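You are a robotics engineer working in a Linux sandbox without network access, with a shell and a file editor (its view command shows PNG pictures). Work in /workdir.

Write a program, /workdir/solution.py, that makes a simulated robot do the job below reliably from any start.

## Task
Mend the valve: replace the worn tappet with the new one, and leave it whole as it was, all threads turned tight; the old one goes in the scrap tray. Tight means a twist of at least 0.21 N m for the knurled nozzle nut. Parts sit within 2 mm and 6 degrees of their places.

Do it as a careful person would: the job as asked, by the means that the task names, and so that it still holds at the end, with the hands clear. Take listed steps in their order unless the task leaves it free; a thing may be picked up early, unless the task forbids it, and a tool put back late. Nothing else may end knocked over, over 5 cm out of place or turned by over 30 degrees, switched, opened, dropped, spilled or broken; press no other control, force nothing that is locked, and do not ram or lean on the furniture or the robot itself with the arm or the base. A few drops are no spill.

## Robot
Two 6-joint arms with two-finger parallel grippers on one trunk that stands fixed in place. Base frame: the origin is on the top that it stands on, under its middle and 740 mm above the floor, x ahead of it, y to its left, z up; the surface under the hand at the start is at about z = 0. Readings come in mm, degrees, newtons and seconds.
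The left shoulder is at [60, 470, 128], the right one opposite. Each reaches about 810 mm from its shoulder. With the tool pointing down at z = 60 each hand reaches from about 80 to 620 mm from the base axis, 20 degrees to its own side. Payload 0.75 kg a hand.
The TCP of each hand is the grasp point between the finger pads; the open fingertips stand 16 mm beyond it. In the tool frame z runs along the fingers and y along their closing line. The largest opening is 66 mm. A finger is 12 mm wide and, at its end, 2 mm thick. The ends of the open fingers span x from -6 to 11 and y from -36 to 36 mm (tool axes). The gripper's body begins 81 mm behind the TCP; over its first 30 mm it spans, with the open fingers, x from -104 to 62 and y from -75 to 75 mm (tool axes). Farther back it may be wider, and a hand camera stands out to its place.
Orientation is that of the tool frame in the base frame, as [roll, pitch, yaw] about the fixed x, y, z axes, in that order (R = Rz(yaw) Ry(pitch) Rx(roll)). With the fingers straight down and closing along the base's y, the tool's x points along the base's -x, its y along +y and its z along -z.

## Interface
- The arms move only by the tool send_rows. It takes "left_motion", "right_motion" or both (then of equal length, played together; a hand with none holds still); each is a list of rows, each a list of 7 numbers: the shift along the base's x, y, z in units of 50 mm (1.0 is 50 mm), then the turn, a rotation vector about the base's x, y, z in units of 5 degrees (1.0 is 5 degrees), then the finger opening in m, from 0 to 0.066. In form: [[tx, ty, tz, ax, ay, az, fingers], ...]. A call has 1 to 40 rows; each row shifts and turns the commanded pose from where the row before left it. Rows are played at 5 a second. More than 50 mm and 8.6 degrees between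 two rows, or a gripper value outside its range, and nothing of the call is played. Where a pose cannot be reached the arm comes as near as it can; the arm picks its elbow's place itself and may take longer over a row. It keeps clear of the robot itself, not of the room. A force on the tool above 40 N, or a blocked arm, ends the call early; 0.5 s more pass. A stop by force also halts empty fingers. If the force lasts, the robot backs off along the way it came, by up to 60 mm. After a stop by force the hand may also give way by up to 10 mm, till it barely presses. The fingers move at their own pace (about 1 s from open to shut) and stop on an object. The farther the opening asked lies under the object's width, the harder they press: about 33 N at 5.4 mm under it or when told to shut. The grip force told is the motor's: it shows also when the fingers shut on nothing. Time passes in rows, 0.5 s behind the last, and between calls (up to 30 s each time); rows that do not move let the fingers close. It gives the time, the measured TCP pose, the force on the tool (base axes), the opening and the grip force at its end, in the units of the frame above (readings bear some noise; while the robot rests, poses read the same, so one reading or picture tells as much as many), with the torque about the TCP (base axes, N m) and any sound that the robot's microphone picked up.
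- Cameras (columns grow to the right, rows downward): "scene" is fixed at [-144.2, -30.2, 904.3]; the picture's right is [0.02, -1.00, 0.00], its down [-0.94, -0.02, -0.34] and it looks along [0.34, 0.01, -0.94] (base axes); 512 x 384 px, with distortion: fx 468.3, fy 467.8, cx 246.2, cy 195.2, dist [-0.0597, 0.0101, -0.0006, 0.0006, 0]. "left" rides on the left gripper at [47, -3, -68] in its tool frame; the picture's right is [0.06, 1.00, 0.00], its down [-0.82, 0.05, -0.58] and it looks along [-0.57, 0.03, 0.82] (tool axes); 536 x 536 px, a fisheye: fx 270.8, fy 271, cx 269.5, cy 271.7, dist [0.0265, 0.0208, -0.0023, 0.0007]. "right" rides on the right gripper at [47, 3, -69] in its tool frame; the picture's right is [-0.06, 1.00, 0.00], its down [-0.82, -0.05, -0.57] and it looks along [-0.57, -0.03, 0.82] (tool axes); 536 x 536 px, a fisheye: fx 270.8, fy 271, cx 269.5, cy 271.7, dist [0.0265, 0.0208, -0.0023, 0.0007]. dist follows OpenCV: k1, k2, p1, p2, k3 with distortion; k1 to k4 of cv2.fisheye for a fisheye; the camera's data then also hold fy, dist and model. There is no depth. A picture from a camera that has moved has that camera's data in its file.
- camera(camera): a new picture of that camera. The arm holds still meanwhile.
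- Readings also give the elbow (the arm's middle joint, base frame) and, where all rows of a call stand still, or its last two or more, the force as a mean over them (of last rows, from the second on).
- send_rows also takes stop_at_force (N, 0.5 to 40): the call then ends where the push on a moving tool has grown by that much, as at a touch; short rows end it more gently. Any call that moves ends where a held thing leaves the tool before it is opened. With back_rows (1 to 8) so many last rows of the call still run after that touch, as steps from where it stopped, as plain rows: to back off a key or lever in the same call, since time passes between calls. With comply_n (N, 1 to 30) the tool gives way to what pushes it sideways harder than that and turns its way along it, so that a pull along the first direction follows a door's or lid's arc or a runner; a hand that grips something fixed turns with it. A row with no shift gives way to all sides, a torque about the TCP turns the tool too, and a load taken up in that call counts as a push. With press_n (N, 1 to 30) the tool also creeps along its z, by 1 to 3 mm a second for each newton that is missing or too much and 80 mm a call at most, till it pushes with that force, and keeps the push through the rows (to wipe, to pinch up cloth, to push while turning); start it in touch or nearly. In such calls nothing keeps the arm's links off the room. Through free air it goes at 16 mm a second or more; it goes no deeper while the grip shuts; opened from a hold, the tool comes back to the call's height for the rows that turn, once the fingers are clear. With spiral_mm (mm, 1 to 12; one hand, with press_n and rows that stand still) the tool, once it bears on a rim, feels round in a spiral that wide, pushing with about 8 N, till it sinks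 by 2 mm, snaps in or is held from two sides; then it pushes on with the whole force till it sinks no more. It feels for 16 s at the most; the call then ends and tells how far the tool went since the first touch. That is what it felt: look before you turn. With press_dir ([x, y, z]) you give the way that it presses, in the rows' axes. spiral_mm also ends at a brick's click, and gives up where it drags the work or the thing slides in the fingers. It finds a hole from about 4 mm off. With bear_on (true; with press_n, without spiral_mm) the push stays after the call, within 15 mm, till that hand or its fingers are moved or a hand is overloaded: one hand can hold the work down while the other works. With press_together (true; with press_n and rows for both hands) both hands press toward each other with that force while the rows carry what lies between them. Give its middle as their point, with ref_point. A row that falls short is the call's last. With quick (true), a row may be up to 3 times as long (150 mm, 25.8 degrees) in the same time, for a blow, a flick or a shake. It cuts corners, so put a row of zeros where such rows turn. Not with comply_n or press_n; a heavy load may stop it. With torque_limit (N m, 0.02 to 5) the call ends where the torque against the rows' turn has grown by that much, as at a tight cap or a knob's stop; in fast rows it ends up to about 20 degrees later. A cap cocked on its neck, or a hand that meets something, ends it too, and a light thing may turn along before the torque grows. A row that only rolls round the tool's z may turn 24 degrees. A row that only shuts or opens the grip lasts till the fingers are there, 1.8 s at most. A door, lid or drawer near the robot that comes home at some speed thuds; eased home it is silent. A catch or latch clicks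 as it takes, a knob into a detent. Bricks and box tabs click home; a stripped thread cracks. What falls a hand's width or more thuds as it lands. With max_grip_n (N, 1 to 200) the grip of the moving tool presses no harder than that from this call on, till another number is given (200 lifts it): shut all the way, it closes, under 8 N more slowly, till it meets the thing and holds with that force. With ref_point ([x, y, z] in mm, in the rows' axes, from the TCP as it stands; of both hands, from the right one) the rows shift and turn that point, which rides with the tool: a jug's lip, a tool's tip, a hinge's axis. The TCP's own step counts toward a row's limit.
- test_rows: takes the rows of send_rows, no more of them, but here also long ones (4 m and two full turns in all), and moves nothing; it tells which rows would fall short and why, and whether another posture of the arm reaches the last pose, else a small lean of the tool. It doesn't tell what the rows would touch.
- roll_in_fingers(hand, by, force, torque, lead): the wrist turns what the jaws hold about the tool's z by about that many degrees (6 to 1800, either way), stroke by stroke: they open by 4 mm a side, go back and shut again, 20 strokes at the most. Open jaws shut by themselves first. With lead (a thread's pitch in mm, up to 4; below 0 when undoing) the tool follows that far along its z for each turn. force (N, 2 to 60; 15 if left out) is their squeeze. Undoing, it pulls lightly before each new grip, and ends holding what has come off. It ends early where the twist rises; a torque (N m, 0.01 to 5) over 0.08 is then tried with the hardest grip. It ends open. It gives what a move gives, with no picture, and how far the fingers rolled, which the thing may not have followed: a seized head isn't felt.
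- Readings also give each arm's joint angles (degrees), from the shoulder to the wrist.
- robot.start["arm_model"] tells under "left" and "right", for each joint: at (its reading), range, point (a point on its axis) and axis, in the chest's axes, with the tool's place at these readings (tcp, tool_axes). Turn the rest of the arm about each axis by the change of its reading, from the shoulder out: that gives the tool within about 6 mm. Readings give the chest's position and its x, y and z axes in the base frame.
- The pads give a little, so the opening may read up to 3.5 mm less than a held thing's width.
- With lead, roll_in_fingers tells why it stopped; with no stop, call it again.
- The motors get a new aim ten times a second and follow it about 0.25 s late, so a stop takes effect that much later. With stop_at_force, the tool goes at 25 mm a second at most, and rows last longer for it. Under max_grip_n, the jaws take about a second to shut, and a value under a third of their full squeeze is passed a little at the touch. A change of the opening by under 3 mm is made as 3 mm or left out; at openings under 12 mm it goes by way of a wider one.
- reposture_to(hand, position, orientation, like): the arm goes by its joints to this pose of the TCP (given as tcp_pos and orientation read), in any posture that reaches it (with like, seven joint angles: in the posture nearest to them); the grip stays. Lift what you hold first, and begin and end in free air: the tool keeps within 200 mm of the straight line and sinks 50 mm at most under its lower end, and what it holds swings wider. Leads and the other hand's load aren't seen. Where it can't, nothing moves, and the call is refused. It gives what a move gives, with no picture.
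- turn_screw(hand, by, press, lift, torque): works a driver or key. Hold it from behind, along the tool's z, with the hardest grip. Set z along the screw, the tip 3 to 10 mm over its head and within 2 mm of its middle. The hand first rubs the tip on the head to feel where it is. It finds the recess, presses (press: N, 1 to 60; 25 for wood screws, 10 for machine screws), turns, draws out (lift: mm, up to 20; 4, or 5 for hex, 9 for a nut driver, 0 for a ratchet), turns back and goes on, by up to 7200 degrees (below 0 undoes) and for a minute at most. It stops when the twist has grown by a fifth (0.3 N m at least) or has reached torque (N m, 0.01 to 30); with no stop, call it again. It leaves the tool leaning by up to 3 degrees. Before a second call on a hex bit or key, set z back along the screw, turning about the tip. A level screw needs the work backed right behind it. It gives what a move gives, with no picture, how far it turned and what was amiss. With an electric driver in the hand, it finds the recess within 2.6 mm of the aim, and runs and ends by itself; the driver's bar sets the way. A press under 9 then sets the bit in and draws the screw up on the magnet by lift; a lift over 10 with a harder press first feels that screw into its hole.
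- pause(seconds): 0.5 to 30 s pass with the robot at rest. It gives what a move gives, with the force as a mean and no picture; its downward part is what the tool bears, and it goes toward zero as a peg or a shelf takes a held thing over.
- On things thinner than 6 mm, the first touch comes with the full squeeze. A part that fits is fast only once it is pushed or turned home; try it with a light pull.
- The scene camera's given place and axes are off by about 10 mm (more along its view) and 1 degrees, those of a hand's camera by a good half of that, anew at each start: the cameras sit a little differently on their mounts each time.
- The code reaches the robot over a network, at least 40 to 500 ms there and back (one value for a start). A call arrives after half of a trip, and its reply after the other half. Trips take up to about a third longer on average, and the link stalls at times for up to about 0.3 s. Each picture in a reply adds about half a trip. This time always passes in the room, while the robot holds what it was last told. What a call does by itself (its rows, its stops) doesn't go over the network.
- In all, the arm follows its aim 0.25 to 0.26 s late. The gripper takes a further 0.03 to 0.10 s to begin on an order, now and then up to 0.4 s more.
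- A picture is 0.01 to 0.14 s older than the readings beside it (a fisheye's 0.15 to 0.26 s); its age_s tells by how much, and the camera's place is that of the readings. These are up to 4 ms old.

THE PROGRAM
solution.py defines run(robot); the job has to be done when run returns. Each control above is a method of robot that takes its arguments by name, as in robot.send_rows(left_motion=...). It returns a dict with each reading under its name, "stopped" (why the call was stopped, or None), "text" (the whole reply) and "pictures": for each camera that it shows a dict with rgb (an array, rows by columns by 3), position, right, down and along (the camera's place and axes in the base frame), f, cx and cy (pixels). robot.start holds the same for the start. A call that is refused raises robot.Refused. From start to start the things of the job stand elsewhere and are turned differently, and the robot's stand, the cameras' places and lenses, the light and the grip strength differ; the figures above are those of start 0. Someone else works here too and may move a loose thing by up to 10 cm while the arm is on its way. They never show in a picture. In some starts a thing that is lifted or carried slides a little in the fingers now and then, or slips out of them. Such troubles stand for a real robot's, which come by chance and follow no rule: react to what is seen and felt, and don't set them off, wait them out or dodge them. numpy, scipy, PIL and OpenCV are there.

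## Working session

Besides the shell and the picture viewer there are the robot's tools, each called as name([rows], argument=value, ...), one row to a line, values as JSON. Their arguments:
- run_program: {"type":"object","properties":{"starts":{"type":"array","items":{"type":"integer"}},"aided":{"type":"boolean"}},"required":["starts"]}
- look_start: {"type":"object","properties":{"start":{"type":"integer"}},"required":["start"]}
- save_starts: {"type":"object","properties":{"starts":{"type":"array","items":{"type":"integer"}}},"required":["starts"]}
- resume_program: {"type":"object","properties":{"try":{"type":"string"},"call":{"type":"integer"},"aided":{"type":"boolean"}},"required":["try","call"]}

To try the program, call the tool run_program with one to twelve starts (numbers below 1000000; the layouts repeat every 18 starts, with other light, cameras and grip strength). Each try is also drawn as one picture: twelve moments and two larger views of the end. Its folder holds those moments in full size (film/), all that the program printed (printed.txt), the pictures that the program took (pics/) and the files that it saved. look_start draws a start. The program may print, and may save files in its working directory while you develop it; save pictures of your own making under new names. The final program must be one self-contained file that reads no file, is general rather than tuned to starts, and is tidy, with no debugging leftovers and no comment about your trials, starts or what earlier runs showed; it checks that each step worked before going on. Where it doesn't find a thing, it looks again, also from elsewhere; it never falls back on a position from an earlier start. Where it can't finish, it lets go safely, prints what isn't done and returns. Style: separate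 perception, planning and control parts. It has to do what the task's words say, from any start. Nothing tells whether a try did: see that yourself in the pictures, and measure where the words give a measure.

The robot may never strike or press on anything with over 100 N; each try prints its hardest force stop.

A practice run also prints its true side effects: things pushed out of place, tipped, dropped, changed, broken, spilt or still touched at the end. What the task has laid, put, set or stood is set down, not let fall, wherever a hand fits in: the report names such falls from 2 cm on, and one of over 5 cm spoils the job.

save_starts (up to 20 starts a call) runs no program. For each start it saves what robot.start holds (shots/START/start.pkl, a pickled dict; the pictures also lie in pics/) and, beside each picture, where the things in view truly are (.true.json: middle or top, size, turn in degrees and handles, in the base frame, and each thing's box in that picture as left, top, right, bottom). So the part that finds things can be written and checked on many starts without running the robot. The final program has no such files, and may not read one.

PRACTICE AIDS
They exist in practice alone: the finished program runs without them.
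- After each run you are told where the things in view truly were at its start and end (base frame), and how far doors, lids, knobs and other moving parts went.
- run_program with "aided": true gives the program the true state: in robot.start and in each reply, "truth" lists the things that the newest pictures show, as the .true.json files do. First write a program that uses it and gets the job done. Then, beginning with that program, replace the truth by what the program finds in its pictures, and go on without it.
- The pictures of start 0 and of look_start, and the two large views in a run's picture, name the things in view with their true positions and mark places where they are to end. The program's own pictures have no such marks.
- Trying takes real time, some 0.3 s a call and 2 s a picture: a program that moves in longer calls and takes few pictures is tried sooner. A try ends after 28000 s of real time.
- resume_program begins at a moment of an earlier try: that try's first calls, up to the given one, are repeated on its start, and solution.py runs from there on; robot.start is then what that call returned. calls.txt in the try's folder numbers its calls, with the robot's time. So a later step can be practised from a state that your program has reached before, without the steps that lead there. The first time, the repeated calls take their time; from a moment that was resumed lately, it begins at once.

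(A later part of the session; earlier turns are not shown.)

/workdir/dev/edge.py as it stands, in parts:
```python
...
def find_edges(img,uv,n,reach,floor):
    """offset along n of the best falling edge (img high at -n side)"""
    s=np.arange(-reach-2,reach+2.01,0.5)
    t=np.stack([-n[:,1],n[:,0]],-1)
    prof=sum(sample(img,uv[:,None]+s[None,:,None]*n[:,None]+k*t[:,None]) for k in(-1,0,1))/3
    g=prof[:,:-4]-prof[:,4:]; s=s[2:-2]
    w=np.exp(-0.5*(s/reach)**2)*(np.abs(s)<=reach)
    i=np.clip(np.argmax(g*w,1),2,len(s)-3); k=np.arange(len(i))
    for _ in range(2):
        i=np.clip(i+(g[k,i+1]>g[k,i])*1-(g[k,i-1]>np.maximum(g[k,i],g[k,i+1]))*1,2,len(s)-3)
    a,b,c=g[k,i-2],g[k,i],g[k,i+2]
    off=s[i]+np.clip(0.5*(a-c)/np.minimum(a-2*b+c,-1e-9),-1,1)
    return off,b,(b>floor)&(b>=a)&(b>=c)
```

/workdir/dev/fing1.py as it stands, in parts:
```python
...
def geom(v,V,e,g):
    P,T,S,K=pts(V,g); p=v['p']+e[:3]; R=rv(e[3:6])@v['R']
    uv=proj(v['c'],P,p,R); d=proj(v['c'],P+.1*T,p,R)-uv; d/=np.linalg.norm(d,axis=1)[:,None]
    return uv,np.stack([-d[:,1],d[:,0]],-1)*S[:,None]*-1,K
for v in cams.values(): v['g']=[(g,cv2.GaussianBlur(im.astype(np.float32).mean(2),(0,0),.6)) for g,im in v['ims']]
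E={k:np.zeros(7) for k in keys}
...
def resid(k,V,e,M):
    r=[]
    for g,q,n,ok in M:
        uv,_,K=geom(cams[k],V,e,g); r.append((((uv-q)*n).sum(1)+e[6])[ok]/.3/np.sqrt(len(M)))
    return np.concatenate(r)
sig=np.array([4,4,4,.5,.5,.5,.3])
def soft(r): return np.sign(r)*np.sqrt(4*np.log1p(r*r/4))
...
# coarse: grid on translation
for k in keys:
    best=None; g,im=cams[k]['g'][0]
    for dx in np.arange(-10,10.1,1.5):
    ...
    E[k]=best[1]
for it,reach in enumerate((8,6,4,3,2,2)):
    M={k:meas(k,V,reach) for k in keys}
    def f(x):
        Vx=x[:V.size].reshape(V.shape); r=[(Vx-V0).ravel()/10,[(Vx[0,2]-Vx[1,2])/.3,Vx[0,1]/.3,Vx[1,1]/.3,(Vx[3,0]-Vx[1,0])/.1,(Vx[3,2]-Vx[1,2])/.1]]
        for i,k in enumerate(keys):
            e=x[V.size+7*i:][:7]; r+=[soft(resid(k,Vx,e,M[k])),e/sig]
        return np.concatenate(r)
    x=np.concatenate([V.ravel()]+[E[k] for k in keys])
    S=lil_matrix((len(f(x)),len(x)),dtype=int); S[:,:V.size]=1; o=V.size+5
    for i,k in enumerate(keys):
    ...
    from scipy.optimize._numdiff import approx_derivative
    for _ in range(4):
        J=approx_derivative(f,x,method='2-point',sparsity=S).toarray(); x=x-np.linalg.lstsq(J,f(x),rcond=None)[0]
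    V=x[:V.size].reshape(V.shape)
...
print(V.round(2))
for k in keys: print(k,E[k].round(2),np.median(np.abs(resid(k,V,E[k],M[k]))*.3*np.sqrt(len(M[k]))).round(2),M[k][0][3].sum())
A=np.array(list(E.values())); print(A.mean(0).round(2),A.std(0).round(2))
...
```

View /workdir/view/a.png

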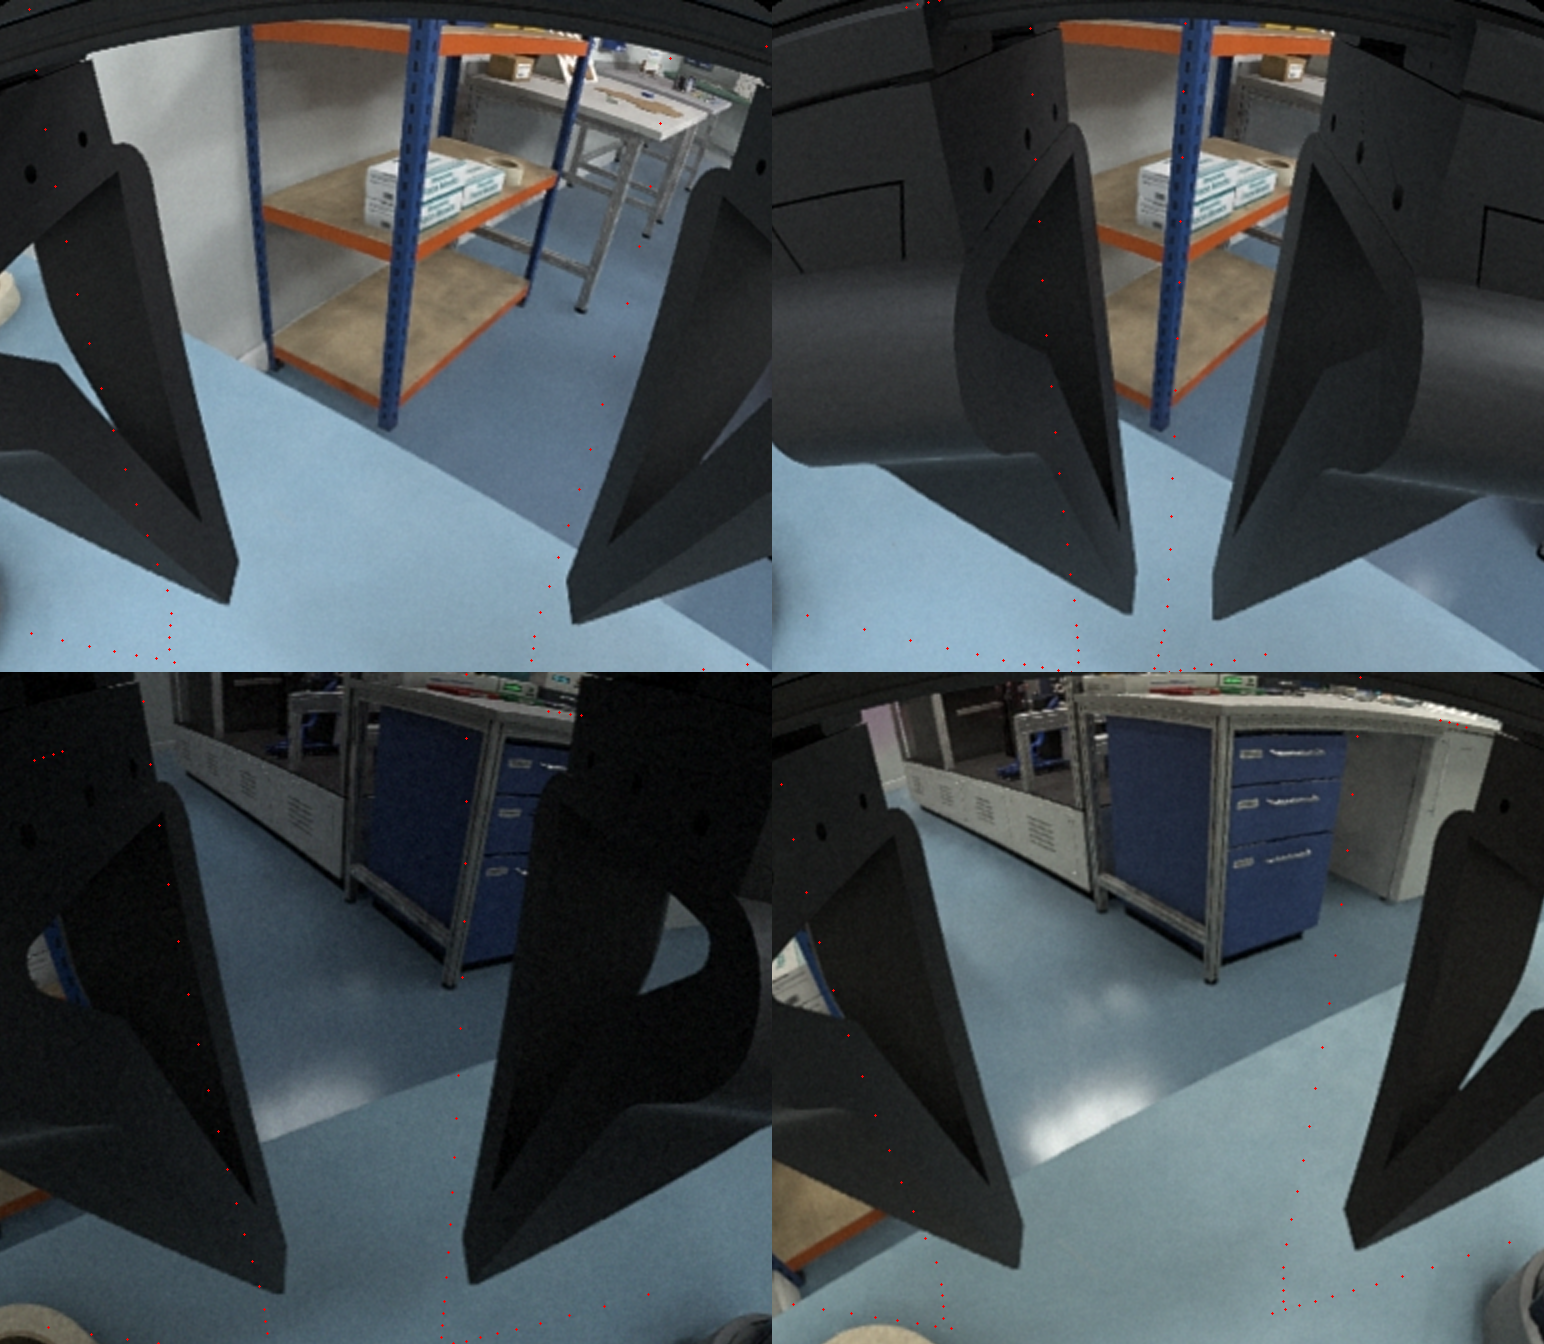

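```bash
cd /workdir; sed -i 's/\*S\[:,None\]\*-1,K/*S[:,None],K/; s/V0=np.array.*/V0=np.array([[-1.2,0,15.5],[7.5,0,15.5],[-26,2,-48],[7.5,1.5,15.5],[22,16,-40],[-20,4,-62],[-20,4,-70]],float)/; s/(Vx\[3,2\]-Vx\[1,2\])\/.1\]\]/(Vx[3,2]-Vx[1,2])\/.1],(Vx-V0)[[2,4,5,6],2]\/.1]/; s/o=V.size+5/o=V.size+9/' dev/fing1.py; time python3 dev/fing1.py
```

```text
left [ 47.02990614  -2.81330963 -68.35667234]
right [ 47.01976276   2.80432305 -68.83877233]
8 2.643656256888298
6 1.3411044009555038
4 0.5931860641516118
3 0.47939536002017263
2 0.30508637672371075
2 0.4904177324349713
[[-3.410e+00 -1.100e-01  1.813e+01]
 [ 6.500e+00 -4.000e-02  1.822e+01]
 [-2.736e+01  6.550e+00 -4.800e+01]
 [ 6.500e+00  1.820e+00  1.822e+01]
 [ 1.804e+01  2.740e+01 -4.000e+01]
 [-2.086e+01  7.720e+00 -6.200e+01]
 [-2.060e+01  7.640e+00 -7.000e+01]]
(0, 'left') [ 3.73  2.64 -5.05 -0.26 -0.06 -0.46  0.17] 0.14 62
(0, 'right') [ 0.48  4.53  5.64 -0.22  0.44 -0.62  0.32] 0.12 63
(1, 'left') [-5.38 -3.   -3.18 -0.21  0.22  0.33  0.16] 0.05 71
(1, 'right') [  5.15  -7.08 -22.17   0.46   0.4   -1.68  -1.2 ] 1.87 69
(2, 'left') [  2.54   7.63 -17.72  -1.75   0.22  -0.14  -1.22] 0.13 32
(2, 'right') [ 2.51 -2.53  2.99  0.17  0.47  0.32  0.15] 0.08 53
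(3, 'left') [ 3.68  0.37 -3.19  0.54  0.22  0.37  0.17] 0.08 62
(3, 'right') [ 2.   -1.24  0.49  0.18 -0.71 -0.32  0.25] 0.17 70
(4, 'left') [-5.22  6.41  4.72 -0.34 -0.31 -0.17  0.2 ] 0.1 68
(4, 'right') [-7.08 -3.18  9.76  0.6  -1.15  2.52 -0.39] 0.07 39
(5, 'left') [-3.24  4.58  4.18 -0.29  0.47 -0.31 -0.63] 0.14 39
(5, 'right') [-5.21 -1.57  7.1   0.14 -0.47  0.08  0.11] 0.06 67
(6, 'left') [-7.86  1.44  5.18 -0.42 -0.   -0.15  0.31] 0.1 60
(6, 'right') [-2.13 -0.38 -3.67  0.47 -0.08  0.12  0.01] 0.05 53
(7, 'left') [-3.45  0.17  5.74  0.15  0.31 -0.1   0.11] 0.07 66
(7, 'right') [-0.94  0.02 -2.07 -0.27  0.43  0.21  0.2 ] 0.09 62
(8, 'left') [ 0.19 -1.7   7.25  0.    0.03  0.04  0.19] 0.06 68
(8, 'right') [-1.63  6.98 -4.01  0.17  0.1  -0.25  0.07] 0.05 70
(9, 'left') [ 1.17 -0.1  -4.92  0.78 -0.23 -0.11  0.25] 0.05 55
(9, 'right') [ 5.5  -3.72  0.37  0.26  0.46  0.47  0.13] 0.07 71
(10, 'left') [-0.6  -0.09 -2.8   0.13  0.73 -0.2   0.16] 0.08 71
(10, 'right') [ 8.39  6.51 -3.48 -0.31 -0.04 -0.3   0.2 ] 0.1 67
(11, 'left') [-2.34 -1.84  6.15 -0.53 -0.07  0.41  0.32] 0.1 68
(11, 'right') [ 0.91 -5.42 -1.06  1.1  -1.71 -4.03 -0.14] 0.23 22
(12, 'left') [ 4.15 -3.22 -6.86  0.45  0.   -0.45  0.04] 0.05 55
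(12, 'right') [ 1.04 -0.77 -1.31  0.12  0.08  0.48  0.13] 0.05 70
(13, 'left') [-8.96 -1.88  2.95 -0.45 -0.47 -0.4  -0.02] 0.05 66
(13, 'right') [  0.19   3.41 -13.14   0.56   0.29   2.54  -1.1 ] 0.12 43
(14, 'left') [ 9.76 -1.3  -8.85 -0.37 -0.    0.31 -0.14] 0.06 25
(14, 'right') [-2.87 -4.18  3.85 -0.03 -0.38  0.42  0.08] 0.06 68
(15, 'left') [ 16.86 -10.36  22.13   0.53   0.57  -0.05   0.09] 0.04 3
(15, 'right') [ 3.36  0.67 -3.11  0.08 -0.08 -0.92  0.34] 0.12 71
(16, 'left') [-5.99 -5.41  0.68  0.01  0.12 -0.1   0.03] 0.06 60
(16, 'right') [-7.25  1.74  7.65  0.21 -0.1   0.2   0.26] 0.12 61
(17, 'left') [-0.41 -2.83  0.23  0.34 -0.03 -0.32  0.07] 0.06 71
(17, 'right') [ 0.72 -2.78  7.23 -0.26  0.38 -0.29  0.14] 0.05 65
[ 0.05 -0.49 -0.06  0.05  0.   -0.07 -0.  ] [5.25 3.95 7.89 0.48 0.47 0.99 0.4 ]
real	0m31.244s
user	0m34.177s
sys	0m0.285s
```

View /workdir/view/a.png

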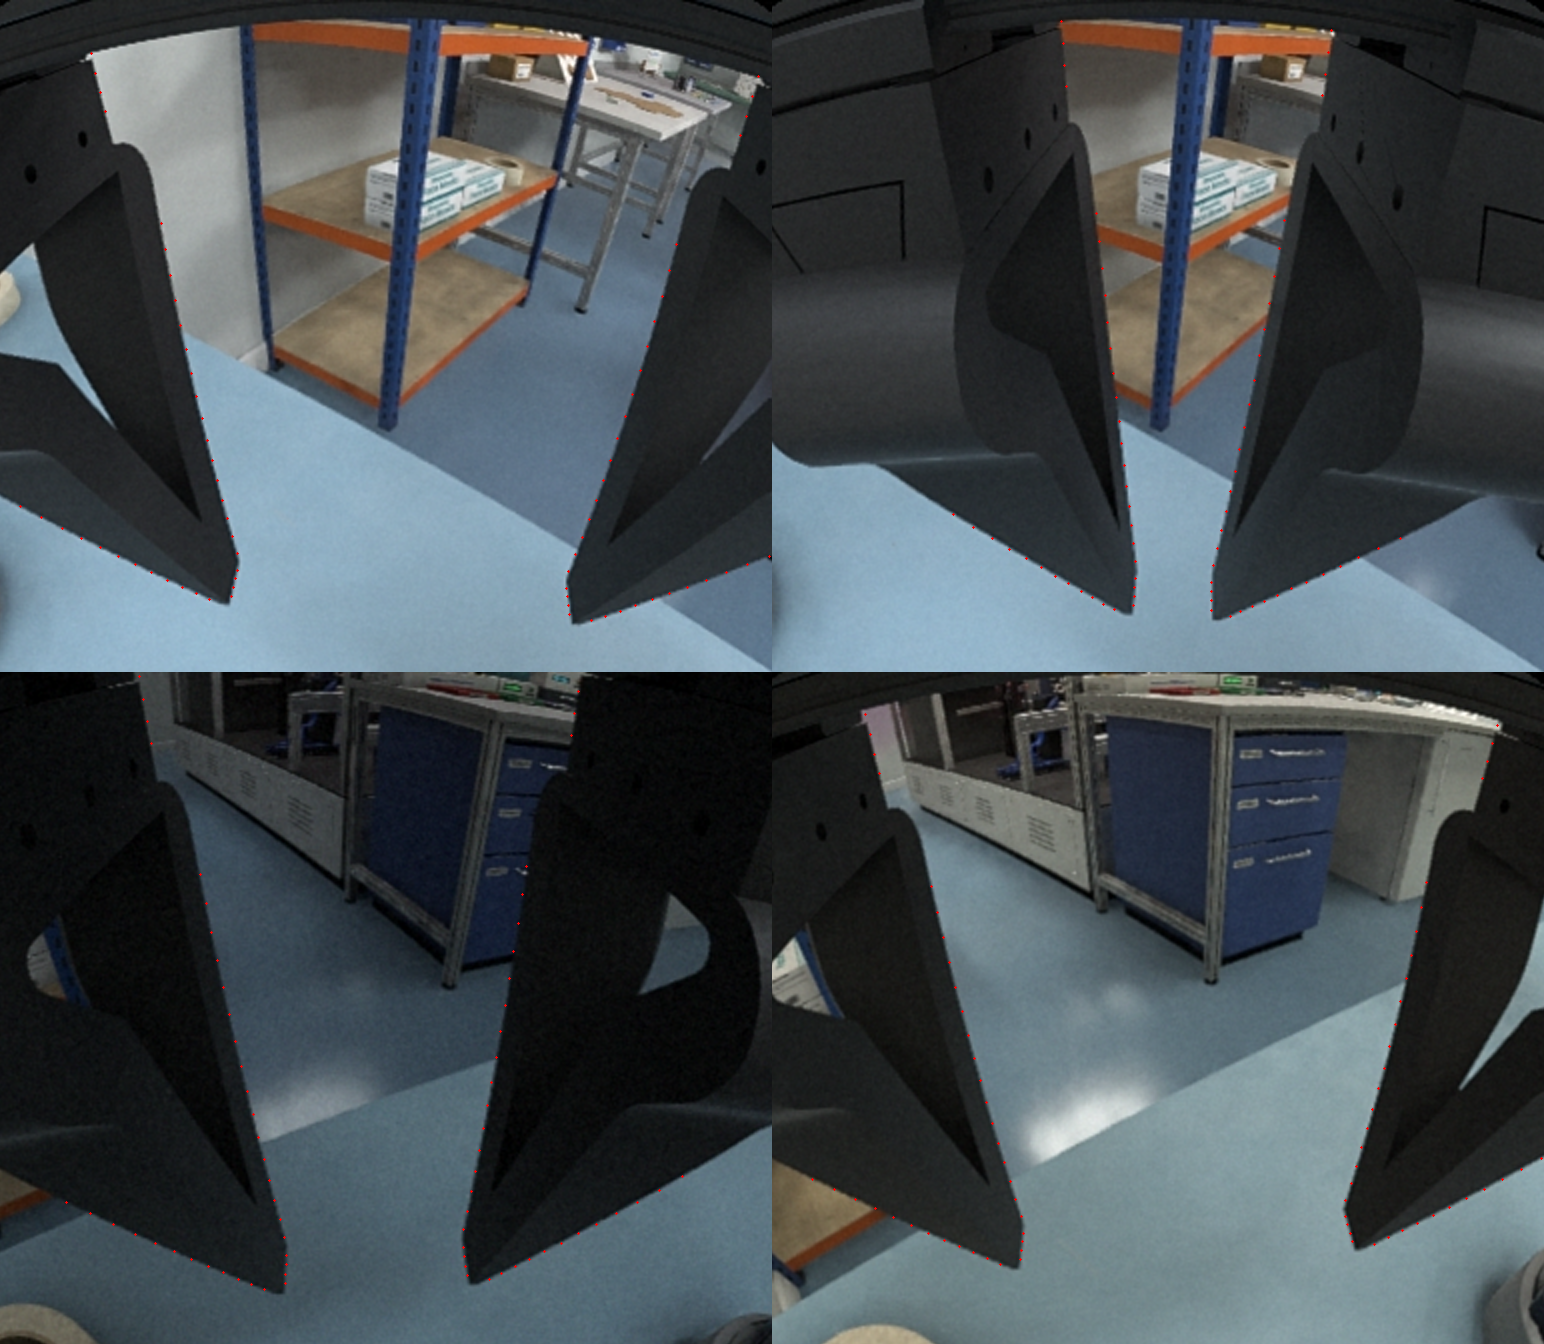

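```bash
cd /workdir; python3 - <<'EOF'
s=open('dev/fing1.py').read()
s=s.replace("V0=np.array([[-1.2,0,15.5],[7.5,0,15.5],[-26,2,-48],[7.5,1.5,15.5],[22,16,-40],[-20,4,-62],[-20,4,-70]],float)","V0=np.array([[-2.4,0,17],[7.5,0,17],[-26,6,-48],[7.5,1.8,17],[19,27,-40],[-20,7.5,-62],[-20,7.5,-68]],float)")
s=s.replace("r+=[soft(resid(k,Vx,e,M[k])),e/sig]","r+=[resid(k,Vx,e,M[k])*W[k],e/sig]")
s=s.replace("    def f(x):","    W={k:1/np.sqrt(1+(resid(k,V,E[k],M[k])*np.sqrt(len(M[k]))*.3/(reach/6))**2) for k in keys}\n    def f(x):")
s=s.replace("enumerate((8,6,4,3,2,2))","enumerate((8,8,6,6,4,3,2,2,2,2))").replace("for _ in range(4):\n        J","for _ in range(2):\n        J")
s=s.replace("for k in keys: print(k,","for k in keys:\n  if M[k][0][3].sum()<55 or len(M[k])>1: print(k,")
s=s.replace("sig=np.array([4,4,4,.5,.5,.5,.3])","sig=np.array([4,4,4,.6,.6,.6,.3])")
open('dev/fing1.py','w').write(s)
EOF
time python3 dev/fing1.py
```

```text
left [ 47.02990614  -2.81330963 -68.35667234]
right [ 47.01976276   2.80432305 -68.83877233]
8 0.4647388956684984
8 0.4367424876605873
6 0.26212535400298725
6 0.2468123507123389
4 0.14713084252511222
3 0.10570931807206341
2 0.08067196384121855
2 0.08033282131885382
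2 0.08029305372905976
2 0.08036529017206683
[[-1.920e+00 -5.000e-02  1.648e+01]
 [ 7.860e+00 -0.000e+00  1.651e+01]
 [-2.526e+01  6.410e+00 -4.800e+01]
 [ 7.860e+00  1.980e+00  1.651e+01]
 [ 1.912e+01  2.670e+01 -4.000e+01]
 [-1.951e+01  7.850e+00 -6.200e+01]
 [-1.952e+01  7.850e+00 -6.800e+01]]
(0, 'left') [ 5.18  2.65 -6.72 -0.26 -0.04 -0.46  0.01] 0.11 64
(0, 'right') [ 1.94  4.52  3.96 -0.22  0.46 -0.63  0.17] 0.11 66
(2, 'right') [ 3.97 -2.54  1.37  0.15  0.45  0.32  0.01] 0.07 54
(3, 'left') [ 5.22  0.4  -4.76  0.55  0.14  0.38  0.01] 0.06 60
(3, 'right') [ 3.42 -1.27 -1.16  0.16 -0.68 -0.32  0.07] 0.13 70
(10, 'left') [ 0.88 -0.09 -4.44  0.13  0.71 -0.2   0.01] 0.06 71
(10, 'right') [ 9.89  6.48 -5.08 -0.33 -0.07 -0.32  0.05] 0.06 67
[-0.01 -0.43  0.01 -0.04  0.   -0.06  0.  ] [4.43 3.37 4.95 0.4  0.31 0.35 0.09]
real	0m28.212s
user	0m30.758s
sys	0m0.233s
```

```bash
cd /workdir; cat > dev/t2.py <<'EOF'
import pickle,numpy as np,cv2
rows=[]
for st,j in ((3,0),(3,7),(10,8),(0,7)):
    L=pickle.load(open(f'runs/004_start{st}/log.pkl','rb'))
    im=[list(r['pictures'].values())[0]['rgb'] for t,r in L if t=='valve'][j].astype(np.float32)
    reg=im[40:260,90:450].reshape(-1,3); ch=(reg[:,2]-reg[:,0])/(reg.sum(1)+1)
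    t=np.median(reg,0); print(t)
    n=(im/t)[70:290,150:370][::-1,::-1]
    f=lambda x:cv2.resize(np.clip(x*255,0,255).astype(np.uint8) if x.ndim==3 else np.dstack([np.clip(x*255,0,255).astype(np.uint8)]*3),None,fx=1.8,fy=1.8,interpolation=cv2.INTER_CUBIC)
    rows.append(np.hstack([f(im[70:290,150:370][::-1,::-1,::-1]/255),f(.5+(n[...,2]-n[...,0])*.8),f(.3+(n[...,1]-n[...,2])*.9),f(n.mean(2)*.6)]))
cv2.imwrite('view/a.png',np.vstack(rows))
EOF
python3 dev/t2.py
```

```text
[ 91. 109. 119.]
[ 76.  94. 105.]
[128. 147. 149.]
[106. 125. 135.]
```

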